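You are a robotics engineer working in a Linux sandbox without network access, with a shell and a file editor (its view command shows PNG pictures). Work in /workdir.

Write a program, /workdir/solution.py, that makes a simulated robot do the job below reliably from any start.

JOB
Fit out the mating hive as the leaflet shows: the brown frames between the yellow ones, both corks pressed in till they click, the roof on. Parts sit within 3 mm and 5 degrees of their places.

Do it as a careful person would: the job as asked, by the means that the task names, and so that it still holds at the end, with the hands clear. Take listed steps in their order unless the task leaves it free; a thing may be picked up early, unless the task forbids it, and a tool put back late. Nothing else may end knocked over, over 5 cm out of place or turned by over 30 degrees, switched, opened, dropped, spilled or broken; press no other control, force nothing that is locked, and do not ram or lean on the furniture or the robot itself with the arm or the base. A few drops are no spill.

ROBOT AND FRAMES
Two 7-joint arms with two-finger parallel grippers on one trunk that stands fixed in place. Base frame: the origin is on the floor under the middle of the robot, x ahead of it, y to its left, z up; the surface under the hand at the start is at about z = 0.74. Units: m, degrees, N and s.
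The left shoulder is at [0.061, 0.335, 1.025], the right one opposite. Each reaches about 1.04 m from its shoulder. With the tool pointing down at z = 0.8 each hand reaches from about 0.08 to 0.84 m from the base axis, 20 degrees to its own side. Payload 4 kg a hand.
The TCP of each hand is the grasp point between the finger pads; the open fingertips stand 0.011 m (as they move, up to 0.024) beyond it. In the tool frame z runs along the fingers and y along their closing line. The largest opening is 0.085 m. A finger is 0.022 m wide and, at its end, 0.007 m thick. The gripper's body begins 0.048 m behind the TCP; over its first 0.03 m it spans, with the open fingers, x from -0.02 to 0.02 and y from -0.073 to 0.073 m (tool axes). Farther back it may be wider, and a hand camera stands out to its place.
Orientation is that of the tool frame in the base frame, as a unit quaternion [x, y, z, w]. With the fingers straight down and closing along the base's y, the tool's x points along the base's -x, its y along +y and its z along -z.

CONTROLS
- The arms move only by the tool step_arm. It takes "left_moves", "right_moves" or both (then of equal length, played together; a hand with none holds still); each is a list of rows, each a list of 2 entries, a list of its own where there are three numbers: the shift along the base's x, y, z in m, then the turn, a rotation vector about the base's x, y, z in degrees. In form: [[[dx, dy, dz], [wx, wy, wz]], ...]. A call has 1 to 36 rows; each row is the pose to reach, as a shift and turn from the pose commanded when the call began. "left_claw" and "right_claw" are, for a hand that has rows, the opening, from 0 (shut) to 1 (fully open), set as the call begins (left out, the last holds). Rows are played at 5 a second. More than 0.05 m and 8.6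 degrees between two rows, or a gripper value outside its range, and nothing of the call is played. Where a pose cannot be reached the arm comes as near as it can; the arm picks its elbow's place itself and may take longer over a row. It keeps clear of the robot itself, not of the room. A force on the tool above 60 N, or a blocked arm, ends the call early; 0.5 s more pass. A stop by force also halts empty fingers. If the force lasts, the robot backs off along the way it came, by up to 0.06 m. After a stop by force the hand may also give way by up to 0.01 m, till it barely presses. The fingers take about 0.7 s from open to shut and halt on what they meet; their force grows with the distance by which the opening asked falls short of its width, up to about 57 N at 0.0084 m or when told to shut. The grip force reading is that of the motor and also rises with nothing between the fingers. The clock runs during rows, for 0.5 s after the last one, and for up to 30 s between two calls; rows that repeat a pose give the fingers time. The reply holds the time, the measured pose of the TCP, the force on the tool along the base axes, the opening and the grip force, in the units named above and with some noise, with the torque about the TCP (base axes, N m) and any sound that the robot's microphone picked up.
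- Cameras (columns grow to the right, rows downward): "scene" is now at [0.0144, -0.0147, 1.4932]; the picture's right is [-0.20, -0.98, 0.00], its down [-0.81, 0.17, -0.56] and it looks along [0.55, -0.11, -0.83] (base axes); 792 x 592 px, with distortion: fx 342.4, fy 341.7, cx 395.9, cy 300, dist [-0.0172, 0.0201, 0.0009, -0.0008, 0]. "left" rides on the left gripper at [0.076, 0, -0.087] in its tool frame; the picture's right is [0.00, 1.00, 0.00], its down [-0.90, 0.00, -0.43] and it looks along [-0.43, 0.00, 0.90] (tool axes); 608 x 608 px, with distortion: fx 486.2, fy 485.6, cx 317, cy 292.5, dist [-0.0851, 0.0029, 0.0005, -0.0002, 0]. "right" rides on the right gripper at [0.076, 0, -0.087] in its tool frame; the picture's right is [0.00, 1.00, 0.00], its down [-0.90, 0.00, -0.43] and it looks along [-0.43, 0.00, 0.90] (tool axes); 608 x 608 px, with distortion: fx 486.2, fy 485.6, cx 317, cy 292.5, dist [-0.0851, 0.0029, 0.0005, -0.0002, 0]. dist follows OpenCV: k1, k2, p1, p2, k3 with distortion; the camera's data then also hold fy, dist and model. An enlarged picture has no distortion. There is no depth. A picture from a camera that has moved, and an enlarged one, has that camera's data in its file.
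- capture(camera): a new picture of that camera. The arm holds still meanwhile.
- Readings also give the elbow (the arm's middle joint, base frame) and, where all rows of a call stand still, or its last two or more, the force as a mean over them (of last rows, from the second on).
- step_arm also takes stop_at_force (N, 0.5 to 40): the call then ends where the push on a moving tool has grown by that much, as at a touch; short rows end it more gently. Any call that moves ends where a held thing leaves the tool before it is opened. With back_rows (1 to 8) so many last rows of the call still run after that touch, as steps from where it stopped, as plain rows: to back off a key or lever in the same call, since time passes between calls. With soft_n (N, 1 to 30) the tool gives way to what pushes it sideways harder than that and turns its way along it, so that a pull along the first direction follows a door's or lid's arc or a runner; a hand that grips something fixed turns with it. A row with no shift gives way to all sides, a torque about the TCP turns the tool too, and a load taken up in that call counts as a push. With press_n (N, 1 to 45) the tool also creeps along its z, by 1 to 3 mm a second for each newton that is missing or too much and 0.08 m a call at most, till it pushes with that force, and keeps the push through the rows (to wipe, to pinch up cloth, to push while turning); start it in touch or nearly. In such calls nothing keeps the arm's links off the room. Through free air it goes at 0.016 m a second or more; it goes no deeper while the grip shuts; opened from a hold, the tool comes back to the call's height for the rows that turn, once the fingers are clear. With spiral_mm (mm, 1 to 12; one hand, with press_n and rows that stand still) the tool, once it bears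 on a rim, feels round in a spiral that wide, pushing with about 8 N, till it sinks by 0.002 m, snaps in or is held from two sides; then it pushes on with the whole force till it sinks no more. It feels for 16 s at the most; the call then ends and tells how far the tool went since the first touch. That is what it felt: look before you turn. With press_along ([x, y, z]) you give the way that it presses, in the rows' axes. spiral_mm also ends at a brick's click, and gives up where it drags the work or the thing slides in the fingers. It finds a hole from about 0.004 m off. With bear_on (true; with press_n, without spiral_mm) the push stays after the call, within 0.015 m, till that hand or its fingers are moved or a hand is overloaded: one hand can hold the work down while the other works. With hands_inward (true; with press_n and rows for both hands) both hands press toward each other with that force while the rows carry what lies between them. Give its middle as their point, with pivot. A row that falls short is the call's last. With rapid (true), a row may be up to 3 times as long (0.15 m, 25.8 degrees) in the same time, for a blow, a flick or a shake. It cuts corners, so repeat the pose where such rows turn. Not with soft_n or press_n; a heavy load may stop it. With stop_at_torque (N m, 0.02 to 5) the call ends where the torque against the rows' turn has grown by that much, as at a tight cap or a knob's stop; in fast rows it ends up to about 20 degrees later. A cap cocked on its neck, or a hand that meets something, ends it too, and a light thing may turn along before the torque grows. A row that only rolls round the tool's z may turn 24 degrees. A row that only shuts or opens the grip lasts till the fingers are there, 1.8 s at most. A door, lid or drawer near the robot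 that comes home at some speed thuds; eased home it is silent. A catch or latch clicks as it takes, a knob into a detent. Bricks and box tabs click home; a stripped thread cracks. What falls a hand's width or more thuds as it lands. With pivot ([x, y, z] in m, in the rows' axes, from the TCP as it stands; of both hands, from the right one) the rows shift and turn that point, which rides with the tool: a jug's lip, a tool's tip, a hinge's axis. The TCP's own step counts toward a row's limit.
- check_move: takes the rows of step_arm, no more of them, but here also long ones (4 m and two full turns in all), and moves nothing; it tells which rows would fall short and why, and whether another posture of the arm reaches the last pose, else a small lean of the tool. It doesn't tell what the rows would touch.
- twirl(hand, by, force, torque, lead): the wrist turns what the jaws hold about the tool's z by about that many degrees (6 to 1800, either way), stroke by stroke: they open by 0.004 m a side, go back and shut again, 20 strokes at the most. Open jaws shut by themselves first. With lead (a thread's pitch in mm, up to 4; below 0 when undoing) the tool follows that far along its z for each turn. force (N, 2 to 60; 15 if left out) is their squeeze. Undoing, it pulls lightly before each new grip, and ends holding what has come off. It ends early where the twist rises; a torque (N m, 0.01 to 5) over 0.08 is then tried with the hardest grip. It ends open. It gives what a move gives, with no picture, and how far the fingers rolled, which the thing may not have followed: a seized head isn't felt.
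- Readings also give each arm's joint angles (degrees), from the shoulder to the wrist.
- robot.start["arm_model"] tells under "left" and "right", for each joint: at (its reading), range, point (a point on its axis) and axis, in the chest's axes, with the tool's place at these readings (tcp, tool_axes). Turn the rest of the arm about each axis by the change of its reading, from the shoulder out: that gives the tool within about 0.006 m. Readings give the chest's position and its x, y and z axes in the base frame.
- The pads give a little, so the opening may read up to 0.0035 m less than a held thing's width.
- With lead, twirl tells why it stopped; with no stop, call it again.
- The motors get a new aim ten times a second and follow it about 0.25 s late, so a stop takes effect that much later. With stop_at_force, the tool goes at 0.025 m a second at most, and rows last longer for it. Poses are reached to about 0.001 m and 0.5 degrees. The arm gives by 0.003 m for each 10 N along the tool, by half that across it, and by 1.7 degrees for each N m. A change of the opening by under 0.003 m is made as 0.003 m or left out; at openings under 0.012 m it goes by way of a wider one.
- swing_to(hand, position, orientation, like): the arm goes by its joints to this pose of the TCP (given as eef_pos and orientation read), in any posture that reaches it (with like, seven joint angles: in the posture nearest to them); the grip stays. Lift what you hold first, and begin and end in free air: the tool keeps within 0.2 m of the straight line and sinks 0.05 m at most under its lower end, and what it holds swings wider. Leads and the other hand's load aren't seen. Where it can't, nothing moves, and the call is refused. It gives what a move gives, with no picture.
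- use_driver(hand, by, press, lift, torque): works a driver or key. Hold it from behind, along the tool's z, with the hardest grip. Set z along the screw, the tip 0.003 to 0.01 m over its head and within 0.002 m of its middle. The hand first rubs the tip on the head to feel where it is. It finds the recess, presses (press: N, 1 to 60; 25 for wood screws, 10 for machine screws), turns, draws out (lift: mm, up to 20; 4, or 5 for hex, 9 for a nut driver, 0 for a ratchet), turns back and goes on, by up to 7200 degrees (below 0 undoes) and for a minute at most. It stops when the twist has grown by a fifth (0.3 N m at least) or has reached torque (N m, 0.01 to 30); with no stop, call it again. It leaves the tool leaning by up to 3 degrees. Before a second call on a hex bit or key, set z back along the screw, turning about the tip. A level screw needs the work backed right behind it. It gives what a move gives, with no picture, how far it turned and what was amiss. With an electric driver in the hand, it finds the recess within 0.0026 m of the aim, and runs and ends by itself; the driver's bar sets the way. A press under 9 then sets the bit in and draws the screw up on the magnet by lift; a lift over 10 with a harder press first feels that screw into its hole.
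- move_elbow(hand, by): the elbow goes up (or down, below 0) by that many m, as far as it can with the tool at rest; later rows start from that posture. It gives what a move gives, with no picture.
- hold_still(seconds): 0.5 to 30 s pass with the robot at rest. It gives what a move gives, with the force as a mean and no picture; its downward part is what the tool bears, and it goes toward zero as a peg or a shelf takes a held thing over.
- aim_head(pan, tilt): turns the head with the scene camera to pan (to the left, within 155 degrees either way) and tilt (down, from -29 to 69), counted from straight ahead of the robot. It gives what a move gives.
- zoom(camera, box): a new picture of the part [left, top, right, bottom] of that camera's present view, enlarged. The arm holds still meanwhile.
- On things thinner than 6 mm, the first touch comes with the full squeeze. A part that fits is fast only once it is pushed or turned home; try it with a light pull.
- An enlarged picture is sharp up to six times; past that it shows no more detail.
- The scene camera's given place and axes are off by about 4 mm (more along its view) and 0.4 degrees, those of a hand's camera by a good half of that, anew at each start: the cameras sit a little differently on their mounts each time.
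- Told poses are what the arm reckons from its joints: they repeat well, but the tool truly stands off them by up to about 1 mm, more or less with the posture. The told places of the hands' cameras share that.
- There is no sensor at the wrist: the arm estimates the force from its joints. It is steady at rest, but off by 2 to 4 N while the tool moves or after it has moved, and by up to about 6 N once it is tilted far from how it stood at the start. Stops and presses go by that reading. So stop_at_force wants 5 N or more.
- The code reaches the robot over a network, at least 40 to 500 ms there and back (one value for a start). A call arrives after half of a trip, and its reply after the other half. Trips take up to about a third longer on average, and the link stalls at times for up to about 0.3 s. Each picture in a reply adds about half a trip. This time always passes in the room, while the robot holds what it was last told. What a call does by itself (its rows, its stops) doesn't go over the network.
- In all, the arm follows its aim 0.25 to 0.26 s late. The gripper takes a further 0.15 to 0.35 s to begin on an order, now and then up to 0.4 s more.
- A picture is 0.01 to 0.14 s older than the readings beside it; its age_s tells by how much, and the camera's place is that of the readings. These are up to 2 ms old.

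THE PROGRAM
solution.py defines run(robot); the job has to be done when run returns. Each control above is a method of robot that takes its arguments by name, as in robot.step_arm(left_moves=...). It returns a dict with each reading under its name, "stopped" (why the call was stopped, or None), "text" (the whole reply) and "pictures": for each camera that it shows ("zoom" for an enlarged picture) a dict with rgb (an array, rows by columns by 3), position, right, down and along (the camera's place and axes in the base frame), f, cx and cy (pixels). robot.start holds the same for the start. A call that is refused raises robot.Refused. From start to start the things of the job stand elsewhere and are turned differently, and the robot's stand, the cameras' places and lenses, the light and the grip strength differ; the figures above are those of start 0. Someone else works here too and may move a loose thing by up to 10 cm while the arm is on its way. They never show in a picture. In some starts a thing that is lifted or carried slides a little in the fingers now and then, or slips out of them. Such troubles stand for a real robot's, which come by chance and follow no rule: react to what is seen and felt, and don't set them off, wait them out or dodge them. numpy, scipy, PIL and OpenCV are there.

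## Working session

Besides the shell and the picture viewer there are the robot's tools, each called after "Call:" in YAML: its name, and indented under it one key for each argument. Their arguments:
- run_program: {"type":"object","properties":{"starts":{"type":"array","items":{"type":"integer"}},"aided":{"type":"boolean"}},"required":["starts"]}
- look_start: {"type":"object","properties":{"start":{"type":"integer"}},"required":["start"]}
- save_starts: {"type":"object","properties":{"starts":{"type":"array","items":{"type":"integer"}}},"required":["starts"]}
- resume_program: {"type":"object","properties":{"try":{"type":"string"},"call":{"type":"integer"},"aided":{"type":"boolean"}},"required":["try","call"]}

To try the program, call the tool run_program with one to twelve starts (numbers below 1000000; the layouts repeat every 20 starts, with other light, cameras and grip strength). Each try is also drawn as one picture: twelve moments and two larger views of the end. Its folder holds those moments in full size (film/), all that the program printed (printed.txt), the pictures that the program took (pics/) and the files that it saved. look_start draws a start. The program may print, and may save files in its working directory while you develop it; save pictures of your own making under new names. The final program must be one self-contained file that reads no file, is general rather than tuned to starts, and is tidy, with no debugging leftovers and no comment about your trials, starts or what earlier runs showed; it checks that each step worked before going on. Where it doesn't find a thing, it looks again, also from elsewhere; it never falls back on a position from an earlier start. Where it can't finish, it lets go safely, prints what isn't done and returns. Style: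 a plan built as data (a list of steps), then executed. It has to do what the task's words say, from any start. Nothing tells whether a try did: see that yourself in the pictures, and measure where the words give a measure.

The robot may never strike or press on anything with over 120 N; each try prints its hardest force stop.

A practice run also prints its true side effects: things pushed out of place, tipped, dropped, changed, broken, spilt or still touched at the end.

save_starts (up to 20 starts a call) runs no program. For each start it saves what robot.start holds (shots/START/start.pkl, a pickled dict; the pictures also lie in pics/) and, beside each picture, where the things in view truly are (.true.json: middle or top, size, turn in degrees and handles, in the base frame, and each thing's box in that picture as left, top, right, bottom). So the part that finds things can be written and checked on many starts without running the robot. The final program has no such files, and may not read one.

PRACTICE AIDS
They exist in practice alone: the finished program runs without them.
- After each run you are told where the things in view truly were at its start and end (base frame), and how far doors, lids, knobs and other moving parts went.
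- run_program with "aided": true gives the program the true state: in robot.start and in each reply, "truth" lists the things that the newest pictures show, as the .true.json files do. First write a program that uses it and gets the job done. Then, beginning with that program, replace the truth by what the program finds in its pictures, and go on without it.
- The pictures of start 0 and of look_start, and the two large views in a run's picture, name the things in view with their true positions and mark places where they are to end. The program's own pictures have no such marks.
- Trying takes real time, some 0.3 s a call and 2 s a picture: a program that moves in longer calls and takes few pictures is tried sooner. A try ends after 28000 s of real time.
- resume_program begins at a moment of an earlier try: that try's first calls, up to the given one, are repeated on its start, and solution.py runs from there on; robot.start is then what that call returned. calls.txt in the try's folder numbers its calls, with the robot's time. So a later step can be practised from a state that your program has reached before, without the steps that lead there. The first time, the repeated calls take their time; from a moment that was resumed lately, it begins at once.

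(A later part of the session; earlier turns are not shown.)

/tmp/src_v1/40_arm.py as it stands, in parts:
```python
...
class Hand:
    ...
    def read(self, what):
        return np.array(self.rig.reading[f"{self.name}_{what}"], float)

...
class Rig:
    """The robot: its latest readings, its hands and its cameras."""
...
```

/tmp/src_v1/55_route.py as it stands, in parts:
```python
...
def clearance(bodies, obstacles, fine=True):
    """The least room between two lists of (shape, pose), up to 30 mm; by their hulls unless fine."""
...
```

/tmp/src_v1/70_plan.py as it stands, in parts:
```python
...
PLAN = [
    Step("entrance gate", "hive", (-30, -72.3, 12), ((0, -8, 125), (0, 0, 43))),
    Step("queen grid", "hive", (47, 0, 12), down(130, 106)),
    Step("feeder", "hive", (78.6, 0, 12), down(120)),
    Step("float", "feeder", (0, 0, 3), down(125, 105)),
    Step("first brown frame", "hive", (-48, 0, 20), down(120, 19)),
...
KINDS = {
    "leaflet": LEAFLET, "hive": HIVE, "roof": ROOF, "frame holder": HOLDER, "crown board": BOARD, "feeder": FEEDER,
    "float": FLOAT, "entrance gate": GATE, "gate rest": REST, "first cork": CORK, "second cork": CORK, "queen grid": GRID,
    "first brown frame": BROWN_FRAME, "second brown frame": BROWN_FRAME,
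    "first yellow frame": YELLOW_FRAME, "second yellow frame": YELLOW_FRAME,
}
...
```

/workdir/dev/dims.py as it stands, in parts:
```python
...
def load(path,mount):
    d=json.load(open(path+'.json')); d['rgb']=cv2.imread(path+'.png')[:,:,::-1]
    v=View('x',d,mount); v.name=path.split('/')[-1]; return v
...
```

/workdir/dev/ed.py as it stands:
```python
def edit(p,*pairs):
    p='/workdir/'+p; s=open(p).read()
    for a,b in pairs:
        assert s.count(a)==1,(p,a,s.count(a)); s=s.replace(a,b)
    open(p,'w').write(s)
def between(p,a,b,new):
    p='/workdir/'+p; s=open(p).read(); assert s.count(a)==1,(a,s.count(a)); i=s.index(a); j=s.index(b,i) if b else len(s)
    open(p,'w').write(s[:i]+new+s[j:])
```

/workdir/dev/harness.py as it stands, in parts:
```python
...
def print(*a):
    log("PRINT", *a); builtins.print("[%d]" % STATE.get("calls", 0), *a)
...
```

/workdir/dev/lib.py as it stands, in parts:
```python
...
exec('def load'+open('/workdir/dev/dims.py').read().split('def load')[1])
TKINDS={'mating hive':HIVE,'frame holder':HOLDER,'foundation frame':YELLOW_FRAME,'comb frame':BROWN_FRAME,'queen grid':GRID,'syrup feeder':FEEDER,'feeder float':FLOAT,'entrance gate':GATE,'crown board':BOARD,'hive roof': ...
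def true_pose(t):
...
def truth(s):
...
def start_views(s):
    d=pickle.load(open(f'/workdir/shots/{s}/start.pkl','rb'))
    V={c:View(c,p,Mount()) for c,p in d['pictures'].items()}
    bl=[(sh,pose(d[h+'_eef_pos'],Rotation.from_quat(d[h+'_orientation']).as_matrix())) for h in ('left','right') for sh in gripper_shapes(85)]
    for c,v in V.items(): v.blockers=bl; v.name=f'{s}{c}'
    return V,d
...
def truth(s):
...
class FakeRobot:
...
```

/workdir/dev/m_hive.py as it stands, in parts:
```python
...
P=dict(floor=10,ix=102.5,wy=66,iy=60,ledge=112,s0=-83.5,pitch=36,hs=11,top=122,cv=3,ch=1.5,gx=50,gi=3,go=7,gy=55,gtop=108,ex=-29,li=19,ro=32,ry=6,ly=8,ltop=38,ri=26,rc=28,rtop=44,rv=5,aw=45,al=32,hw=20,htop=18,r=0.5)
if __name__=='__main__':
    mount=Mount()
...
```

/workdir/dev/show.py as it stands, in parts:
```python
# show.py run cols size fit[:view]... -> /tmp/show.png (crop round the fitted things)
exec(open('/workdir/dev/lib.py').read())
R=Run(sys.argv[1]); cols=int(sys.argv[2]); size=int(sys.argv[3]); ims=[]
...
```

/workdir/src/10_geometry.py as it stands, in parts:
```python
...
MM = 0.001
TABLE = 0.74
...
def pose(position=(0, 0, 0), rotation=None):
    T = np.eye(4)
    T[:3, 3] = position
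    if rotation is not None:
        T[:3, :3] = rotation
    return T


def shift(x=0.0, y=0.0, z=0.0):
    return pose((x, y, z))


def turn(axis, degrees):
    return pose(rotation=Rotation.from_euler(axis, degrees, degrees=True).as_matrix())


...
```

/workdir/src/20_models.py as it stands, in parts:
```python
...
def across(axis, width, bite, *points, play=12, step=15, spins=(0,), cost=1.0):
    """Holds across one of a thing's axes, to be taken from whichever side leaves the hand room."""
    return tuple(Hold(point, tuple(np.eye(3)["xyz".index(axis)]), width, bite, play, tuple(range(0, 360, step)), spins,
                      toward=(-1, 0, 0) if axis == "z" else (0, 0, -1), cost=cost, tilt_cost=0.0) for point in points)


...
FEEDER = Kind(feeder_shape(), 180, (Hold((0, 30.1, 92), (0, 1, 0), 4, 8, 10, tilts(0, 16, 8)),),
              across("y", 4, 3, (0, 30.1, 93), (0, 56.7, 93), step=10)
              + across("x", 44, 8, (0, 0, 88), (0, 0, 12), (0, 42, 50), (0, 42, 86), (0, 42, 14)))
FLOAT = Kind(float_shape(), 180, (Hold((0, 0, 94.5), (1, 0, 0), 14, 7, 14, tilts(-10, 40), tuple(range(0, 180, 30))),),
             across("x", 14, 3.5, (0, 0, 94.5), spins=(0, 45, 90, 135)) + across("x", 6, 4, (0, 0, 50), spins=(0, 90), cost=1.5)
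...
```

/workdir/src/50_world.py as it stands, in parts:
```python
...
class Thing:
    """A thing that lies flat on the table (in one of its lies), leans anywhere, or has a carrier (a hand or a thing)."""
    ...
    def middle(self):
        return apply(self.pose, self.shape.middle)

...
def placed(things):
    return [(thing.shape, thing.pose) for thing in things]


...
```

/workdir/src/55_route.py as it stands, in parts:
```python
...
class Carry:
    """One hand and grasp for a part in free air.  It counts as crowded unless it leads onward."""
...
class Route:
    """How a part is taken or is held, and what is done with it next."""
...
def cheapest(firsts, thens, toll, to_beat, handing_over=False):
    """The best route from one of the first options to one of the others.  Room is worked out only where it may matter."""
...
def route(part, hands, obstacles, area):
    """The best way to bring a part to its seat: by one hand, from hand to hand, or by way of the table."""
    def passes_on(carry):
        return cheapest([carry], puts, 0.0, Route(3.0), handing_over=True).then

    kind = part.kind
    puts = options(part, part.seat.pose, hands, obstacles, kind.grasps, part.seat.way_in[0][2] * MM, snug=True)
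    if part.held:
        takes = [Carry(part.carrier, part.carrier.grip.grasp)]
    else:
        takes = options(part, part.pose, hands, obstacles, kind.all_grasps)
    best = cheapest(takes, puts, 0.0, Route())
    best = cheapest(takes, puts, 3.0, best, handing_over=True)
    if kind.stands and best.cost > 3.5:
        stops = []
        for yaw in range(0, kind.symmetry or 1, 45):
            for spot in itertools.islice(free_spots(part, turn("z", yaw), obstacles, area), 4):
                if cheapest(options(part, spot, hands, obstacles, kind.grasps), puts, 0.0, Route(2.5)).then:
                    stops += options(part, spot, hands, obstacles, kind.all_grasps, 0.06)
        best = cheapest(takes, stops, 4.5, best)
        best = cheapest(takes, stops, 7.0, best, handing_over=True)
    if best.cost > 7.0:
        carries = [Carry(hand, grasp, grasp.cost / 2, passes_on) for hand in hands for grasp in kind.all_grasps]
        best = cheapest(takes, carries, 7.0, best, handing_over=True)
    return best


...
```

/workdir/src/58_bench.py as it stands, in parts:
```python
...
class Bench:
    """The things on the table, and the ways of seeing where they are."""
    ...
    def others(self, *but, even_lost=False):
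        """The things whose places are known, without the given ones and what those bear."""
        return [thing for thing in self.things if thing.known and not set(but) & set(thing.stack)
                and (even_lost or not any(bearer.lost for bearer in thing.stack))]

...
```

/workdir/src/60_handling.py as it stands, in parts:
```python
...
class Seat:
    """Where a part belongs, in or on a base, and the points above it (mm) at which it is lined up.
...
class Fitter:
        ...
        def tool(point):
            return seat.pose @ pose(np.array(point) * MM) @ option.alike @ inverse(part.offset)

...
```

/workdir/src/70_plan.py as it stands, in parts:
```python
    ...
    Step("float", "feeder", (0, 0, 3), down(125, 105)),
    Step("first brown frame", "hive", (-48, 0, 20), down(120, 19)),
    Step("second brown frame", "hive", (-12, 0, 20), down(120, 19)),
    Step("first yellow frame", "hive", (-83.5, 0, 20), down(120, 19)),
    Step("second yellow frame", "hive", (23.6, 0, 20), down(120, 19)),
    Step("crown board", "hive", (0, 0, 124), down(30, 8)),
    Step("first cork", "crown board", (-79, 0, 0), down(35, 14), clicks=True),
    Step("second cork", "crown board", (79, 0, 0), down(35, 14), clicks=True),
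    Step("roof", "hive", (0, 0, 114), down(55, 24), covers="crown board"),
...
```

```bash
cd /workdir && cat > dev/t_plan.py <<'E'
exec(open('/workdir/dev/lib.py').read())
NAMES={'mating hive':['hive'],'frame holder':['frame holder'],'foundation frame':['first yellow frame','second yellow frame'],'comb frame':['first brown frame','second brown frame'],'queen grid':['queen grid'],'syrup feeder':['feeder'],'feeder float':['float'],'entrance gate':['entrance gate'],'crown board':['crown board'],'hive roof':['roof'],'feed hole cork':['first cork','second cork'],'gate rest':['gate rest'],'leaflet':['leaflet']}
def world(s):
    rb=FakeRobot(); rb.start=pickle.load(open(f'/workdir/shots/{s}/start.pkl','rb')); rig=Rig(rb); th={}
    for t in truth(s):
        n=[n for n in NAMES[t.name] if n not in th][0]; th[n]=o=Thing(n,KINDS[n]); o.offset=t.pose
    for st in PLAN: th[st.part].seat=Seat(th[st.base],pose(np.array(st.place)*MM),st.way_in)
    b=Bench(rig,list(th.values())); b.area=ConvexHull([t.middle[:2] for t in th.values() if t.name!='leaflet']).equations
    return rig,b,th
def d(o):
    if isinstance(o,Carry): return 'carry'+o.hand.name[0]+str(o.grasp.hold.point).replace(' ','')
    return '%s%d:%.1f+%.1f'%(o.hand.name[0],np.degrees(np.arccos(-o.tool[2,2].clip(-1,1)))+.5,o.strain,o.crowding)+('d%d'%(o.drop*1000) if o.drop else '')+(str(o.grasp.hold.point).replace(' ','') if o.grasp not in o.part.kind.grasps else '')
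def tell(r):
    if r.then is None: return 'NONE'
    return ('H' if r.then.hand is not r.first.hand else '')+('T' if isinstance(r.then,Option) and not r.then.snug else '')+' %.1f '%r.cost+d(r.first)+' '+d(r.then)
if __name__=='__main__':
  for s in map(int,sys.argv[1:]):
    rig,b,th=world(s); out=[]; t0=time.time()
    for st in PLAN:
        p=th[st.part]; r=route(p,rig.hands,placed(b.others(p)),b.area)
        if r.cost>2 or st is PLAN[0]: out.append(p.name.split()[-1]+' '+tell(r))
        p.offset=p.seat.pose
    print(s,'%.0fs'%(time.time()-t0),' | '.join(out),flush=True)
E
export OMP_NUM_THREADS=1 OPENBLAS_NUM_THREADS=1; (python3 dev/t_plan.py 0 1 2 3 4 5 6 7 8 9 > /tmp/a.txt 2>&1 &  python3 dev/t_plan.py 10 11 12 13 14 15 16 17 18 19 > /tmp/b.txt 2>&1; wait); cat /tmp/a.txt /tmp/b.txt | cut -c1-330
```

```text
0 9s gate H 6.4 l32:2.4+0.0 r10:0.2+0.6 | frame  3.4 l0:0.2+0.0 l0:0.4+2.7d6 | frame  3.7 r20:0.6+0.0 r20:0.5+2.6d6
1 10s gate H 4.4 r16:0.1+0.0 l10:0.0+0.6 | frame  3.2 l0:0.2+0.0 l0:0.2+2.7d6 | frame  2.5 l0:0.2+0.0 l0:0.2+2.0d6
2 6s gate H 4.0 l8:0.3+0.0 r10:0.0+0.6 | frame  3.5 l10:0.3+0.0 l10:0.3+2.9d6 | frame  3.0 l10:0.3+0.0 l10:0.4+2.3d6
3 8s gate H 4.1 l8:0.3+0.0 r10:0.1+0.6 | frame  3.2 l0:0.2+0.0 l0:0.2+2.7d6 | frame  2.6 l0:0.2+0.0 l0:0.3+2.0d6
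4 8s gate H 4.1 r8:0.3+0.0 l10:0.1+0.6 | frame  3.2 l0:0.2+0.0 l0:0.2+2.7d6 | frame  2.5 l0:0.2+0.0 l0:0.3+2.0d6
5 8s gate H 4.0 l16:0.4+0.0 r10:0.0+0.6 | frame  3.2 l0:0.2+0.0 l0:0.2+2.7d6 | frame  2.6 l0:0.2+0.0 l0:0.4+2.0d6
6 9s gate H 4.0 r8:0.3+0.0 l10:0.0+0.6 | frame  3.2 l0:0.2+0.0 l0:0.2+2.7d6 | frame  3.0 l10:0.3+0.0 l10:0.4+2.3d6
7 9s gate H 4.0 r16:0.4+0.0 l10:0.0+0.6 | frame  3.4 l0:0.3+0.0 l0:0.4+2.7d6 | frame  3.5 l10:0.3+0.0 l10:0.9+2.3d6
8 7s gate H 4.8 r8:0.9+0.0 l20:0.0+0.7 | frame  3.3 l0:0.2+0.0 l0:0.3+2.7d6 | frame  3.3 r10:0.7+0.0 r10:0.3+2.3d6
9 11s gate H 4.2 r8:0.0+0.0 l10:0.0+0.6 | frame  3.2 l0:0.2+0.0 l0:0.2+2.7d6 | frame  2.9 l10:0.3+0.0 l10:0.3+2.3d6
10 10s gate H 4.4 r16:0.5+0.2 l10:0.0+0.6 | frame  3.5 l10:0.3+0.0 l10:0.3+2.9d6 | frame  3.4 l10:0.5+0.0 l10:0.6+2.3d6
11 8s gate H 4.4 r8:0.3+0.0 l10:0.5+0.6 | frame  3.2 l0:0.2+0.0 l0:0.2+2.7d6 | frame  2.5 l0:0.2+0.0 l0:0.2+2.0d6
12 7s gate H 4.2 l16:0.4+0.0 r10:0.2+0.6 | frame  3.5 l10:0.4+0.0 l10:0.3+2.9d6 | frame  3.6 l20:0.4+0.0 l20:0.6+2.6d6
13 9s gate H 4.8 l8:0.3+0.0 r0:0.1+1.1 | frame  4.0 l20:0.4+0.0 l20:0.6+3.1d6 | frame  2.6 l0:0.2+0.0 l0:0.3+2.0d6
14 8s gate NONE | feeder H 4.3 l60:1.3+0.0(0,42,50) r0:0.0+0.0 | frame  3.7 l10:0.3+0.0 l10:0.5+2.9d6 | frame  3.8 l20:0.4+0.0 l20:0.8+2.6d6
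15 9s gate H 4.0 l16:0.4+0.0 r10:0.0+0.6 | frame  3.2 l0:0.2+0.0 l0:0.2+2.7d6 | frame  2.7 l0:0.2+0.0 l0:0.4+2.0d6
16 9s gate H 6.6 r8:1.9+1.0 l10:0.0+0.6 | frame  3.6 l10:0.4+0.0 l10:0.3+2.9d6 | frame  3.7 l20:0.4+0.0 l20:0.7+2.6d6
17 12s gate H 4.5 r24:0.6+0.2 l10:0.0+0.6 | frame  3.2 l0:0.2+0.0 l0:0.2+2.7d6 | frame  2.8 l0:0.2+0.0 l0:0.5+2.0d6
18 6s gate H 4.2 r8:0.3+0.0 l10:0.2+0.6 | frame  3.5 l10:0.4+0.0 l10:0.3+2.9d6 | frame  3.0 l10:0.4+0.0 l10:0.3+2.3d6
19 7s gate NONE | frame  3.5 l10:0.3+0.0 l10:0.3+2.9d6 | frame  2.9 l10:0.3+0.0 l10:0.3+2.3d6
```

```bash
cd /workdir && python3 - <<'E'
exec(open('dev/ed.py').read())
edit('src/20_models.py',('cost=cost, tilt_cost=0.0)','cost=1.0 + cost, tilt_cost=0.0)'))
edit('src/55_route.py',('Route(3.0), handing_over=True','Route(5.0), handing_over=True'),('cheapest(takes, stops, 4.5, best)','cheapest(takes, stops, 3.5, best)'))
E
cat > dev/t_fallen.py <<'E'
exec(open('/workdir/dev/t_plan.py').read().split("if __name__")[0])
rng=np.random.default_rng(int(sys.argv[1])); N=int(sys.argv[2])
for name in sys.argv[3:]:
    name,_,which=name.partition(':'); name=name.replace('_',' ')
    for li,lie in enumerate(KINDS[name].lies):
        if which and str(li) not in which: continue
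        res=[]; t0=time.time()
        for _ in range(N):
            s=int(rng.integers(20)); rig,b,th=world(s); p=th[name]
            for st in PLAN:
                if st.part==name: break
                th[st.part].offset=th[st.part].seat.pose
            a,z=p.middle[:2],p.seat.pose[:2,3]
            while True:
                xy=a+(z-a)*rng.random()+rng.normal(0,0.05,2); p.offset=shift(*xy,TABLE)@turn('z',rng.uniform(0,360))@lie
                if clearance(placed([p]),placed(b.others(p)),False)>0.002: break
            r=route(p,rig.hands,placed(b.others(p)),b.area)
            res.append(tell(r).split()[0 if r.then is None or tell(r)[0]!=' ' else 0] if r.then is None else (tell(r).split(' ')[0]+('C' if isinstance(r.then,Carry) else '') or 'D')+'%.0f'%r.cost)
            if r.then is None: res[-1]+='(%d:%.2f,%.2f,c%d)'%(s,*xy,1000*clearance(placed([p]),placed(b.others(p)),False))
        print(name,li,(-lie[2,:3]).round(1)+0,'%.0fs'%(time.time()-t0),' '.join(res),flush=True)
E
export OMP_NUM_THREADS=1 OPENBLAS_NUM_THREADS=1; (timeout 560 python3 dev/t_fallen.py 1 8 entrance_gate:0124 queen_grid:1 first_brown_frame:123 first_yellow_frame:1 > /tmp/a.txt 2>&1 &  timeout 560 python3 dev/t_fallen.py 2 8 feeder:123 float:12 first_cork:13 crown_board:1 roof:13 > /tmp/b.txt 2>&1; wait); cat /tmp/a.txt /tmp/b.txt | cut -c1-330
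```

```text
entrance gate 0 [ 0.  -0.9 -0.4] 8s H4 H5 H5 NONE(14:0.78,0.05,c30) H4 H4 H6 H4
Traceback (most recent call last):
  File "/workdir/dev/t_fallen.py", line 17, in <module>
    r=route(p,rig.hands,placed(b.others(p)),b.area)
  File "/workdir/src/55_route.py", line 225, in route
    best = cheapest(takes, carries, 7.0, best, handing_over=True)
  File "/workdir/src/55_route.py", line 141, in cheapest
    cost += first.crowding + then.crowding
                             ^^^^^^^^^^^^^
  File "/workdir/src/55_route.py", line 104, in crowding
    return 0.0 if self.onward(self) else np.inf
                  ~~~~~~~~~~~^^^^^^
  File "/workdir/src/55_route.py", line 205, in passes_on
    return cheapest([carry], puts, 0.0, Route(5.0), handing_over=True).then
           ~~~~~~~~^^^^^^^^^^^^^^^^^^^^^^^^^^^^^^^^^^^^^^^^^^^^^^^^^^^
  File "/workdir/src/55_route.py", line 139, in cheapest
    if first.crowding == np.inf:
       ^^^^^^^^^^^^^^
  File "/workdir/src/55_route.py", line 104, in crowding
    return 0.0 if self.onward(self) else np.inf
                  ~~~~~~~~~~~^^^^^^
  File "/workdir/src/55_route.py", line 205, in passes_on
    return cheapest([carry], puts, 0.0, Route(5.0), handing_over=True).then
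           ~~~~~~~~^^^^^^^^^^^^^^^^^^^^^^^^^^^^^^^^^^^^^^^^^^^^^^^^^^^
  File "/workdir/src/55_route.py", line 139, in cheapest
    if first.crowding == np.inf:
       ^^^^^^^^^^^^^^
  File "/workdir/src/55_route.py", line 104, in crowding
    return 0.0 if self.onward(self) else np.inf
                  ~~~~~~~~~~~^^^^^^
  File "/workdir/src/55_route.py", line 205, in passes_on
    return cheapest([carry], puts, 0.0, Route(5.0), handing_over=True).then
           ~~~~~~~~^^^^^^^^^^^^^^^^^^^^^^^^^^^^^^^^^^^^^^^^^^^^^^^^^^^
  File "/workdir/src/55_route.py", line 139, in cheapest
    if first.crowding == np.inf:
       ^^^^^^^^^^^^^^
  File "/workdir/src/55_route.py", line 104, in crowding
    return 0.0 if self.onward(self) else np.inf
                  ~~~~~~~~~~~^^^^^^
  File "/workdir/src/55_route.py", line 205, in passes_on
    return cheapest([carry], puts, 0.0, Route(5.0), handing_over=True).then
           ~~~~~~~~^^^^^^^^^^^^^^^^^^^^^^^^^^^^^^^^^^^^^^^^^^^^^^^^^^^
  File "/workdir/src/55_route.py", line 139, in cheapest
    if first.crowding == np.inf:
       ^^^^^^^^^^^^^^
  File "/workdir/src/55_route.py", line 104, in crowding
    return 0.0 if self.onward(self) else np.inf
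                  ~~~~~~~~~~~^^^^^^
  File "/workdir/src/55_route.py", line 205, in passes_on
    return cheapest([carry], puts, 0.0, Route(5.0), handing_over=True).then
           ~~~~~~~~^^^^^^^^^^^^^^^^^^^^^^^^^^^^^^^^^^^^^^^^^^^^^^^^^^^
  File "/workdir/src/55_route.py", line 139, in cheapest
    if first.crowding == np.inf:
       ^^^^^^^^^^^^^^
  File "/workdir/src/55_route.py", line 104, in crowding
    return 0.0 if self.onward(self) else np.inf
                  ~~~~~~~~~~~^^^^^^
  File "/workdir/src/55_route.py", line 205, in passes_on
    return cheapest([carry], puts, 0.0, Route(5.0), handing_over=True).then
           ~~~~~~~~^^^^^^^^^^^^^^^^^^^^^^^^^^^^^^^^^^^^^^^^^^^^^^^^^^^
  File "/workdir/src/55_route.py", line 139, in cheapest
    if first.crowding == np.inf:
       ^^^^^^^^^^^^^^
  File "/workdir/src/55_route.py", line 104, in crowding
    return 0.0 if self.onward(self) else np.inf
                  ~~~~~~~~~~~^^^^^^
  File "/workdir/src/55_route.py", line 205, in passes_on
    return cheapest([carry], puts, 0.0, Route(5.0), handing_over=True).then
           ~~~~~~~~^^^^^^^^^^^^^^^^^^^^^^^^^^^^^^^^^^^^^^^^^^^^^^^^^^^
  File "/workdir/src/55_route.py", line 139, in cheapest
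    if first.crowding == np.inf:
       ^^^^^^^^^^^^^^
  File "/workdir/src/55_route.py", line 104, in crowding
    return 0.0 if self.onward(self) else np.inf
                  ~~~~~~~~~~~^^^^^^
  File "/workdir/src/55_route.py", line 205, in passes_on
    return cheapest([carry], puts, 0.0, Route(5.0), handing_over=True).then
           ~~~~~~~~^^^^^^^^^^^^^^^^^^^^^^^^^^^^^^^^^^^^^^^^^^^^^^^^^^^
  File "/workdir/src/55_route.py", line 139, in cheapest
    if first.crowding == np.inf:
       ^^^^^^^^^^^^^^
  File "/workdir/src/55_route.py", line 104, in crowding
    return 0.0 if self.onward(self) else np.inf
                  ~~~~~~~~~~~^^^^^^
  File "/workdir/src/55_route.py", line 205, in passes_on
    return cheapest([carry], puts, 0.0, Route(5.0), handing_over=True).then
           ~~~~~~~~^^^^^^^^^^^^^^^^^^^^^^^^^^^^^^^^^^^^^^^^^^^^^^^^^^^
  File "/workdir/src/55_route.py", line 139, in cheapest
    if first.crowding == np.inf:
       ^^^^^^^^^^^^^^
  File "/workdir/src/55_route.py", line 104, in crowding
    return 0.0 if self.onward(self) else np.inf
                  ~~~~~~~~~~~^^^^^^
  File "/workdir/src/55_route.py", line 205, in passes_on
    return cheapest([carry], puts, 0.0, Route(5.0), handing_over=True).then
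           ~~~~~~~~^^^^^^^^^^^^^^^^^^^^^^^^^^^^^^^^^^^^^^^^^^^^^^^^^^^
  File "/workdir/src/55_route.py", line 139, in cheapest
    if first.crowding == np.inf:
       ^^^^^^^^^^^^^^
  File "/workdir/src/55_route.py", line 104, in crowding
    return 0.0 if self.onward(self) else np.inf
                  ~~~~~~~~~~~^^^^^^
  File "/workdir/src/55_route.py", line 205, in passes_on
    return cheapest([carry], puts, 0.0, Route(5.0), handing_over=True).then
           ~~~~~~~~^^^^^^^^^^^^^^^^^^^^^^^^^^^^^^^^^^^^^^^^^^^^^^^^^^^
  File "/workdir/src/55_route.py", line 139, in cheapest
    if first.crowding == np.inf:
       ^^^^^^^^^^^^^^
  File "/workdir/src/55_route.py", line 104, in crowding
    return 0.0 if self.onward(self) else np.inf
                  ~~~~~~~~~~~^^^^^^
  File "/workdir/src/55_route.py", line 205, in passes_on
    return cheapest([carry], puts, 0.0, Route(5.0), handing_over=True).then
           ~~~~~~~~^^^^^^^^^^^^^^^^^^^^^^^^^^^^^^^^^^^^^^^^^^^^^^^^^^^
  File "/workdir/src/55_route.py", line 139, in cheapest
    if first.crowding == np.inf:
       ^^^^^^^^^^^^^^
  File "/workdir/src/55_route.py", line 104, in crowding
    return 0.0 if self.onward(self) else np.inf
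                  ~~~~~~~~~~~^^^^^^
  File "/workdir/src/55_route.py", line 205, in passes_on
    return cheapest([carry], puts, 0.0, Route(5.0), handing_over=True).then
           ~~~~~~~~^^^^^^^^^^^^^^^^^^^^^^^^^^^^^^^^^^^^^^^^^^^^^^^^^^^
  File "/workdir/src/55_route.py", line 139, in cheapest
    if first.crowding == np.inf:
       ^^^^^^^^^^^^^^
  File "/workdir/src/55_route.py", line 104, in crowding
    return 0.0 if self.onward(self) else np.inf
                  ~~~~~~~~~~~^^^^^^
  File "/workdir/src/55_route.py", line 205, in passes_on
    return cheapest([carry], puts, 0.0, Route(5.0), handing_over=True).then
           ~~~~~~~~^^^^^^^^^^^^^^^^^^^^^^^^^^^^^^^^^^^^^^^^^^^^^^^^^^^
  File "/workdir/src/55_route.py", line 139, in cheapest
    if first.crowding == np.inf:
       ^^^^^^^^^^^^^^
  File "/workdir/src/55_route.py", line 104, in crowding
    return 0.0 if self.onward(self) else np.inf
                  ~~~~~~~~~~~^^^^^^
  File "/workdir/src/55_route.py", line 205, in passes_on
    return cheapest([carry], puts, 0.0, Route(5.0), handing_over=True).then
           ~~~~~~~~^^^^^^^^^^^^^^^^^^^^^^^^^^^^^^^^^^^^^^^^^^^^^^^^^^^
  File "/workdir/src/55_route.py", line 139, in cheapest
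    if first.crowding == np.inf:
       ^^^^^^^^^^^^^^
  File "/workdir/src/55_route.py", line 104, in crowding
    return 0.0 if self.onward(self) else np.inf
                  ~~~~~~~~~~~^^^^^^
  File "/workdir/src/55_route.py", line 205, in passes_on
    return cheapest([carry], puts, 0.0, Route(5.0), handing_over=True).then
           ~~~~~~~~^^^^^^^^^^^^^^^^^^^^^^^^^^^^^^^^^^^^^^^^^^^^^^^^^^^
  File "/workdir/src/55_route.py", line 139, in cheapest
    if first.crowding == np.inf:
       ^^^^^^^^^^^^^^
  File "/workdir/src/55_route.py", line 104, in crowding
    return 0.0 if self.onward(self) else np.inf
                  ~~~~~~~~~~~^^^^^^
  File "/workdir/src/55_route.py", line 205, in passes_on
    return cheapest([carry], puts, 0.0, Route(5.0), handing_over=True).then
           ~~~~~~~~^^^^^^^^^^^^^^^^^^^^^^^^^^^^^^^^^^^^^^^^^^^^^^^^^^^
  File "/workdir/src/55_route.py", line 139, in cheapest
    if first.crowding == np.inf:
       ^^^^^^^^^^^^^^
  File "/workdir/src/55_route.py", line 104, in crowding
    return 0.0 if self.onward(self) else np.inf
                  ~~~~~~~~~~~^^^^^^
  File "/workdir/src/55_route.py", line 205, in passes_on
    return cheapest([carry], puts, 0.0, Route(5.0), handing_over=True).then
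           ~~~~~~~~^^^^^^^^^^^^^^^^^^^^^^^^^^^^^^^^^^^^^^^^^^^^^^^^^^^
  File "/workdir/src/55_route.py", line 139, in cheapest
    if first.crowding == np.inf:
       ^^^^^^^^^^^^^^
  File "/workdir/src/55_route.py", line 104, in crowding
    return 0.0 if self.onward(self) else np.inf
                  ~~~~~~~~~~~^^^^^^
  File "/workdir/src/55_route.py", line 205, in passes_on
    return cheapest([carry], puts, 0.0, Route(5.0), handing_over=True).then
           ~~~~~~~~^^^^^^^^^^^^^^^^^^^^^^^^^^^^^^^^^^^^^^^^^^^^^^^^^^^
  File "/workdir/src/55_route.py", line 139, in cheapest
    if first.crowding == np.inf:
       ^^^^^^^^^^^^^^
  File "/workdir/src/55_route.py", line 104, in crowding
    return 0.0 if self.onward(self) else np.inf
                  ~~~~~~~~~~~^^^^^^
  File "/workdir/src/55_route.py", line 205, in passes_on
    return cheapest([carry], puts, 0.0, Route(5.0), handing_over=True).then
           ~~~~~~~~^^^^^^^^^^^^^^^^^^^^^^^^^^^^^^^^^^^^^^^^^^^^^^^^^^^
  File "/workdir/src/55_route.py", line 139, in cheapest
    if first.crowding == np.inf:
       ^^^^^^^^^^^^^^
  File "/workdir/src/55_route.py", line 104, in crowding
    return 0.0 if self.onward(self) else np.inf
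                  ~~~~~~~~~~~^^^^^^
  File "/workdir/src/55_route.py", line 205, in passes_on
    return cheapest([carry], puts, 0.0, Route(5.0), handing_over=True).then
           ~~~~~~~~^^^^^^^^^^^^^^^^^^^^^^^^^^^^^^^^^^^^^^^^^^^^^^^^^^^
  File "/workdir/src/55_route.py", line 139, in cheapest
    if first.crowding == np.inf:
       ^^^^^^^^^^^^^^
  File "/workdir/src/55_route.py", line 104, in crowding
    return 0.0 if self.onward(self) else np.inf
                  ~~~~~~~~~~~^^^^^^
  File "/workdir/src/55_route.py", line 205, in passes_on
    return cheapest([carry], puts, 0.0, Route(5.0), handing_over=True).then
           ~~~~~~~~^^^^^^^^^^^^^^^^^^^^^^^^^^^^^^^^^^^^^^^^^^^^^^^^^^^
  File "/workdir/src/55_route.py", line 139, in cheapest
    if first.crowding == np.inf:
       ^^^^^^^^^^^^^^
  File "/workdir/src/55_route.py", line 104, in crowding
    return 0.0 if self.onward(self) else np.inf
                  ~~~~~~~~~~~^^^^^^
  File "/workdir/src/55_route.py", line 205, in passes_on
    return cheapest([carry], puts, 0.0, Route(5.0), handing_over=True).then
           ~~~~~~~~^^^^^^^^^^^^^^^^^^^^^^^^^^^^^^^^^^^^^^^^^^^^^^^^^^^
  File "/workdir/src/55_route.py", line 139, in cheapest
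    if first.crowding == np.inf:
       ^^^^^^^^^^^^^^
  File "/workdir/src/55_route.py", line 104, in crowding
    return 0.0 if self.onward(self) else np.inf
                  ~~~~~~~~~~~^^^^^^
  File "/workdir/src/55_route.py", line 205, in passes_on
    return cheapest([carry], puts, 0.0, Route(5.0), handing_over=True).then
           ~~~~~~~~^^^^^^^^^^^^^^^^^^^^^^^^^^^^^^^^^^^^^^^^^^^^^^^^^^^
  File "/workdir/src/55_route.py", line 139, in cheapest
< truncated lines 272-2502 >
...e(5.0), handing_over=True).then
           ~~~~~~~~^^^^^^^^^^^^^^^^^^^^^^^^^^^^^^^^^^^^^^^^^^^^^^^^^^^
  File "/workdir/src/55_route.py", line 139, in cheapest
    if first.crowding == np.inf:
       ^^^^^^^^^^^^^^
    val = self.func(instance)
  File "/workdir/src/55_route.py", line 104, in crowding
    return 0.0 if self.onward(self) else np.inf
                  ~~~~~~~~~~~^^^^^^
  File "/workdir/src/55_route.py", line 205, in passes_on
    return cheapest([carry], puts, 0.0, Route(5.0), handing_over=True).then
           ~~~~~~~~^^^^^^^^^^^^^^^^^^^^^^^^^^^^^^^^^^^^^^^^^^^^^^^^^^^
  File "/workdir/src/55_route.py", line 139, in cheapest
    if first.crowding == np.inf:
       ^^^^^^^^^^^^^^
    val = self.func(instance)
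  File "/workdir/src/55_route.py", line 104, in crowding
    return 0.0 if self.onward(self) else np.inf
                  ~~~~~~~~~~~^^^^^^
  File "/workdir/src/55_route.py", line 205, in passes_on
    return cheapest([carry], puts, 0.0, Route(5.0), handing_over=True).then
           ~~~~~~~~^^^^^^^^^^^^^^^^^^^^^^^^^^^^^^^^^^^^^^^^^^^^^^^^^^^
  File "/workdir/src/55_route.py", line 139, in cheapest
    if first.crowding == np.inf:
       ^^^^^^^^^^^^^^
    val = self.func(instance)
  File "/workdir/src/55_route.py", line 104, in crowding
    return 0.0 if self.onward(self) else np.inf
                  ~~~~~~~~~~~^^^^^^
  File "/workdir/src/55_route.py", line 205, in passes_on
    return cheapest([carry], puts, 0.0, Route(5.0), handing_over=True).then
           ~~~~~~~~^^^^^^^^^^^^^^^^^^^^^^^^^^^^^^^^^^^^^^^^^^^^^^^^^^^
  File "/workdir/src/55_route.py", line 139, in cheapest
    if first.crowding == np.inf:
       ^^^^^^^^^^^^^^
    val = self.func(instance)
  File "/workdir/src/55_route.py", line 104, in crowding
    return 0.0 if self.onward(self) else np.inf
                  ~~~~~~~~~~~^^^^^^
  File "/workdir/src/55_route.py", line 205, in passes_on
    return cheapest([carry], puts, 0.0, Route(5.0), handing_over=True).then
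           ~~~~~~~~^^^^^^^^^^^^^^^^^^^^^^^^^^^^^^^^^^^^^^^^^^^^^^^^^^^
  File "/workdir/src/55_route.py", line 139, in cheapest
    if first.crowding == np.inf:
       ^^^^^^^^^^^^^^
    val = self.func(instance)
  File "/workdir/src/55_route.py", line 104, in crowding
    return 0.0 if self.onward(self) else np.inf
                  ~~~~~~~~~~~^^^^^^
  File "/workdir/src/55_route.py", line 205, in passes_on
    return cheapest([carry], puts, 0.0, Route(5.0), handing_over=True).then
           ~~~~~~~~^^^^^^^^^^^^^^^^^^^^^^^^^^^^^^^^^^^^^^^^^^^^^^^^^^^
  File "/workdir/src/55_route.py", line 139, in cheapest
    if first.crowding == np.inf:
       ^^^^^^^^^^^^^^
    val = self.func(instance)
  File "/workdir/src/55_route.py", line 104, in crowding
    return 0.0 if self.onward(self) else np.inf
                  ~~~~~~~~~~~^^^^^^
  File "/workdir/src/55_route.py", line 205, in passes_on
    return cheapest([carry], puts, 0.0, Route(5.0), handing_over=True).then
           ~~~~~~~~^^^^^^^^^^^^^^^^^^^^^^^^^^^^^^^^^^^^^^^^^^^^^^^^^^^
  File "/workdir/src/55_route.py", line 139, in cheapest
    if first.crowding == np.inf:
       ^^^^^^^^^^^^^^
    val = self.func(instance)
  File "/workdir/src/55_route.py", line 104, in crowding
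    return 0.0 if self.onward(self) else np.inf
                  ~~~~~~~~~~~^^^^^^
  File "/workdir/src/55_route.py", line 205, in passes_on
    return cheapest([carry], puts, 0.0, Route(5.0), handing_over=True).then
           ~~~~~~~~^^^^^^^^^^^^^^^^^^^^^^^^^^^^^^^^^^^^^^^^^^^^^^^^^^^
  File "/workdir/src/55_route.py", line 139, in cheapest
    if first.crowding == np.inf:
       ^^^^^^^^^^^^^^
    val = self.func(instance)
  File "/workdir/src/55_route.py", line 104, in crowding
    return 0.0 if self.onward(self) else np.inf
                  ~~~~~~~~~~~^^^^^^
  File "/workdir/src/55_route.py", line 205, in passes_on
    return cheapest([carry], puts, 0.0, Route(5.0), handing_over=True).then
           ~~~~~~~~^^^^^^^^^^^^^^^^^^^^^^^^^^^^^^^^^^^^^^^^^^^^^^^^^^^
  File "/workdir/src/55_route.py", line 139, in cheapest
    if first.crowding == np.inf:
       ^^^^^^^^^^^^^^
    val = self.func(instance)
  File "/workdir/src/55_route.py", line 104, in crowding
    return 0.0 if self.onward(self) else np.inf
                  ~~~~~~~~~~~^^^^^^
  File "/workdir/src/55_route.py", line 205, in passes_on
    return cheapest([carry], puts, 0.0, Route(5.0), handing_over=True).then
           ~~~~~~~~^^^^^^^^^^^^^^^^^^^^^^^^^^^^^^^^^^^^^^^^^^^^^^^^^^^
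  File "/workdir/src/55_route.py", line 139, in cheapest
    if first.crowding == np.inf:
       ^^^^^^^^^^^^^^
    val = self.func(instance)
  File "/workdir/src/55_route.py", line 104, in crowding
    return 0.0 if self.onward(self) else np.inf
                  ~~~~~~~~~~~^^^^^^
  File "/workdir/src/55_route.py", line 205, in passes_on
    return cheapest([carry], puts, 0.0, Route(5.0), handing_over=True).then
           ~~~~~~~~^^^^^^^^^^^^^^^^^^^^^^^^^^^^^^^^^^^^^^^^^^^^^^^^^^^
  File "/workdir/src/55_route.py", line 139, in cheapest
    if first.crowding == np.inf:
       ^^^^^^^^^^^^^^
    val = self.func(instance)
  File "/workdir/src/55_route.py", line 104, in crowding
    return 0.0 if self.onward(self) else np.inf
                  ~~~~~~~~~~~^^^^^^
  File "/workdir/src/55_route.py", line 205, in passes_on
    return cheapest([carry], puts, 0.0, Route(5.0), handing_over=True).then
           ~~~~~~~~^^^^^^^^^^^^^^^^^^^^^^^^^^^^^^^^^^^^^^^^^^^^^^^^^^^
  File "/workdir/src/55_route.py", line 139, in cheapest
    if first.crowding == np.inf:
       ^^^^^^^^^^^^^^
    val = self.func(instance)
  File "/workdir/src/55_route.py", line 104, in crowding
    return 0.0 if self.onward(self) else np.inf
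                  ~~~~~~~~~~~^^^^^^
  File "/workdir/src/55_route.py", line 205, in passes_on
    return cheapest([carry], puts, 0.0, Route(5.0), handing_over=True).then
           ~~~~~~~~^^^^^^^^^^^^^^^^^^^^^^^^^^^^^^^^^^^^^^^^^^^^^^^^^^^
  File "/workdir/src/55_route.py", line 139, in cheapest
    if first.crowding == np.inf:
       ^^^^^^^^^^^^^^
    val = self.func(instance)
  File "/workdir/src/55_route.py", line 104, in crowding
    return 0.0 if self.onward(self) else np.inf
                  ~~~~~~~~~~~^^^^^^
  File "/workdir/src/55_route.py", line 205, in passes_on
    return cheapest([carry], puts, 0.0, Route(5.0), handing_over=True).then
           ~~~~~~~~^^^^^^^^^^^^^^^^^^^^^^^^^^^^^^^^^^^^^^^^^^^^^^^^^^^
  File "/workdir/src/55_route.py", line 139, in cheapest
    if first.crowding == np.inf:
       ^^^^^^^^^^^^^^
    val = self.func(instance)
  File "/workdir/src/55_route.py", line 104, in crowding
    return 0.0 if self.onward(self) else np.inf
                  ~~~~~~~~~~~^^^^^^
  File "/workdir/src/55_route.py", line 205, in passes_on
    return cheapest([carry], puts, 0.0, Route(5.0), handing_over=True).then
           ~~~~~~~~^^^^^^^^^^^^^^^^^^^^^^^^^^^^^^^^^^^^^^^^^^^^^^^^^^^
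  File "/workdir/src/55_route.py", line 139, in cheapest
    if first.crowding == np.inf:
       ^^^^^^^^^^^^^^
    val = self.func(instance)
  File "/workdir/src/55_route.py", line 104, in crowding
    return 0.0 if self.onward(self) else np.inf
                  ~~~~~~~~~~~^^^^^^
  File "/workdir/src/55_route.py", line 205, in passes_on
    return cheapest([carry], puts, 0.0, Route(5.0), handing_over=True).then
           ~~~~~~~~^^^^^^^^^^^^^^^^^^^^^^^^^^^^^^^^^^^^^^^^^^^^^^^^^^^
  File "/workdir/src/55_route.py", line 139, in cheapest
    if first.crowding == np.inf:
       ^^^^^^^^^^^^^^
    val = self.func(instance)
  File "/workdir/src/55_route.py", line 104, in crowding
    return 0.0 if self.onward(self) else np.inf
                  ~~~~~~~~~~~^^^^^^
  File "/workdir/src/55_route.py", line 205, in passes_on
    return cheapest([carry], puts, 0.0, Route(5.0), handing_over=True).then
           ~~~~~~~~^^^^^^^^^^^^^^^^^^^^^^^^^^^^^^^^^^^^^^^^^^^^^^^^^^^
  File "/workdir/src/55_route.py", line 139, in cheapest
    if first.crowding == np.inf:
       ^^^^^^^^^^^^^^
    val = self.func(instance)
  File "/workdir/src/55_route.py", line 104, in crowding
    return 0.0 if self.onward(self) else np.inf
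                  ~~~~~~~~~~~^^^^^^
  File "/workdir/src/55_route.py", line 205, in passes_on
    return cheapest([carry], puts, 0.0, Route(5.0), handing_over=True).then
           ~~~~~~~~^^^^^^^^^^^^^^^^^^^^^^^^^^^^^^^^^^^^^^^^^^^^^^^^^^^
  File "/workdir/src/55_route.py", line 139, in cheapest
    if first.crowding == np.inf:
       ^^^^^^^^^^^^^^
    val = self.func(instance)
  File "/workdir/src/55_route.py", line 104, in crowding
    return 0.0 if self.onward(self) else np.inf
                  ~~~~~~~~~~~^^^^^^
  File "/workdir/src/55_route.py", line 205, in passes_on
    return cheapest([carry], puts, 0.0, Route(5.0), handing_over=True).then
           ~~~~~~~~^^^^^^^^^^^^^^^^^^^^^^^^^^^^^^^^^^^^^^^^^^^^^^^^^^^
  File "/workdir/src/55_route.py", line 139, in cheapest
    if first.crowding == np.inf:
       ^^^^^^^^^^^^^^
    val = self.func(instance)
  File "/workdir/src/55_route.py", line 104, in crowding
    return 0.0 if self.onward(self) else np.inf
                  ~~~~~~~~~~~^^^^^^
  File "/workdir/src/55_route.py", line 205, in passes_on
    return cheapest([carry], puts, 0.0, Route(5.0), handing_over=True).then
           ~~~~~~~~^^^^^^^^^^^^^^^^^^^^^^^^^^^^^^^^^^^^^^^^^^^^^^^^^^^
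  File "/workdir/src/55_route.py", line 139, in cheapest
    if first.crowding == np.inf:
       ^^^^^^^^^^^^^^
    val = self.func(instance)
  File "/workdir/src/55_route.py", line 104, in crowding
    return 0.0 if self.onward(self) else np.inf
                  ~~~~~~~~~~~^^^^^^
  File "/workdir/src/55_route.py", line 205, in passes_on
    return cheapest([carry], puts, 0.0, Route(5.0), handing_over=True).then
           ~~~~~~~~^^^^^^^^^^^^^^^^^^^^^^^^^^^^^^^^^^^^^^^^^^^^^^^^^^^
  File "/workdir/src/55_route.py", line 139, in cheapest
    if first.crowding == np.inf:
       ^^^^^^^^^^^^^^
    val = self.func(instance)
  File "/workdir/src/55_route.py", line 104, in crowding
    return 0.0 if self.onward(self) else np.inf
                  ~~~~~~~~~~~^^^^^^
  File "/workdir/src/55_route.py", line 205, in passes_on
    return cheapest([carry], puts, 0.0, Route(5.0), handing_over=True).then
           ~~~~~~~~^^^^^^^^^^^^^^^^^^^^^^^^^^^^^^^^^^^^^^^^^^^^^^^^^^^
  File "/workdir/src/55_route.py", line 139, in cheapest
    if first.crowding == np.inf:
       ^^^^^^^^^^^^^^
    val = self.func(instance)
  File "/workdir/src/55_route.py", line 104, in crowding
    return 0.0 if self.onward(self) else np.inf
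                  ~~~~~~~~~~~^^^^^^
  File "/workdir/src/55_route.py", line 205, in passes_on
    return cheapest([carry], puts, 0.0, Route(5.0), handing_over=True).then
           ~~~~~~~~^^^^^^^^^^^^^^^^^^^^^^^^^^^^^^^^^^^^^^^^^^^^^^^^^^^
  File "/workdir/src/55_route.py", line 127, in cheapest
    firsts, thens = (sorted(some, key=lambda option: option.strain) for some in (firsts, thens))
    ^^^^^^^^^^^^^
  File "/workdir/src/55_route.py", line 127, in <genexpr>
    firsts, thens = (sorted(some, key=lambda option: option.strain) for some in (firsts, thens))
                     ~~~~~~^^^^^^^^^^^^^^^^^^^^^^^^^^^^^^^^^^^^^^^^
RecursionError: maximum recursion depth exceeded
feeder 1 [-1.  0.  0.] 9s T7 NONE(5:0.38,0.41,c30) T8 NONE(8:0.53,0.35,c4) NONE(3:0.32,0.46,c30) NONE(17:0.35,0.18,c26) NONE(8:0.54,0.37,c8) NONE(4:0.45,0.33,c19)
feeder 2 [0. 0. 1.] 11s H4 H4 H4 H4 H4 H4 NONE(19:0.56,0.32,c11) H4
feeder 3 [ 0. -1.  0.] 10s H4 NONE(19:0.61,-0.05,c4) H4 H4 H4 H4 H4 H4
float 1 [1.  0.  0.1] 55s H5 H4 H4 H4 NONE(11:0.46,-0.07,c12) H5 NONE(5:0.72,0.04,c19) H4
float 2 [ 0.  -1.   0.2] 58s H4 H4 H5 H4 H4 H4 H4 H4
first cork 1 [0. 0. 1.] 75s H5 H5 NONE(17:0.35,-0.14,c6) H5 NONE(19:0.58,0.23,c15) H5 H6 NONE(3:0.34,-0.03,c2)
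first cork 3 [ 1.  -0.1  0. ] 72s H5 H5 H5 H5 H5 H5 H5 H5
crown board 1 [0. 0. 1.] 14s NONE(8:0.62,-0.48,c30) NONE(1:0.69,-0.39,c30) NONE(14:0.74,-0.42,c30) NONE(2:0.73,-0.23,c25) NONE(19:0.75,-0.26,c8) NONE(17:0.63,-0.48,c30) NONE(3:0.68,-0.36,c30) NONE(16:0.68,-0.42,c21)
roof 1 [0.  0.5 0.9] 19s H5 H5 H5 H5 H5 H5 H5 H5
roof 3 [ 0.   0.9 -0.3] 14s NONE(19:0.67,-0.12,c28) NONE(4:0.44,-0.23,c21) NONE(0:0.48,-0.31,c4) D1 NONE(14:0.51,-0.38,c30) NONE(10:0.50,-0.31,c30) D1 NONE(15:0.34,-0.32,c30)
```

```bash
cd /workdir && echo "sys.tracebacklimit=4" >> dev/lib.py && python3 - <<'E'
exec(open('dev/ed.py').read())
edit('src/55_route.py',('cheapest([carry], puts, 0.0, Route(5.0)','cheapest([Carry(carry.hand, carry.grasp)], puts, 0.0, Route(5.0)'))
edit('src/20_models.py',('''              across("y", 4, 3, (0, 30.1, 93), (0, 56.7, 93), step=10)
''','''              across("y", 4, 3, (0, 30.1, 93), (0, 56.7, 93), step=10)
              + across("y", 4, 1, *[(-9, y, 94) for y in (30.1, -30.1, 56.7, -56.7)], step=10, cost=1.5)
'''))
E
export OMP_NUM_THREADS=1 OPENBLAS_NUM_THREADS=1; (timeout 560 python3 dev/t_fallen.py 1 8 entrance_gate:124 queen_grid:1 first_brown_frame:123 first_yellow_frame:1 > /tmp/a.txt 2>&1 &  timeout 560 python3 dev/t_fallen.py 2 12 feeder:1 first_cork:1 first_brown_frame:1 > /tmp/b.txt 2>&1; wait); cat /tmp/a.txt /tmp/b.txt | tail -30 | cut -c1-330
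```

```text
entrance gate 1 [0. 1. 0.] 10s D3 HC9 HC9 NONE(14:0.78,0.05,c30) HC8 HC8 NONE(14:0.80,-0.00,c4) D2
entrance gate 2 [ 0.7 -0.7  0. ] 3s H5 NONE(10:0.73,-0.13,c30) NONE(14:0.66,0.05,c8) H5 H5 H6 NONE(14:0.70,0.05,c3) H6
entrance gate 4 [0. 0. 1.] 6s H5 H5 H5 H5 H5 H5 H5 H5
queen grid 1 [1. 0. 0.] 18s H5 H5 H6 NONE(0:0.69,0.07,c2) NONE(12:0.75,-0.01,c9) NONE(13:0.37,0.01,c6) NONE(5:0.72,0.20,c3) H5
first brown frame 1 [1. 0. 0.] 2s H4 H5 H5 H5 H4 H5 H5 H5
first brown frame 2 [0. 0. 1.] 2s H4 H4 H4 H4 H5 H5 H5 H4
first brown frame 3 [ 0.  -1.  -0.1] 1s H4 H4 H4 H4 H4 D1 H5 H4
first yellow frame 1 [1. 0. 0.] 10s H7 H7 H7 H7 H8 NONE(10:0.54,0.11,c2) H8 H8
feeder 1 [-1.  0.  0.] 17s H4 NONE(5:0.38,0.41,c30) T8 NONE(8:0.53,0.35,c4) H4 H4 NONE(8:0.54,0.37,c8) NONE(4:0.45,0.33,c19) NONE(12:0.57,0.12,c5) T7 H5 NONE(2:0.50,0.33,c2)
first cork 1 [0. 0. 1.] 138s H5 H5 H5 H5 H5 H5 H5 H5 H5 H5 HT10 H5
first brown frame 1 [1. 0. 0.] 3s H5 H4 H5 H5 H5 H5 H5 H5 H5 H6 H5 H4
```

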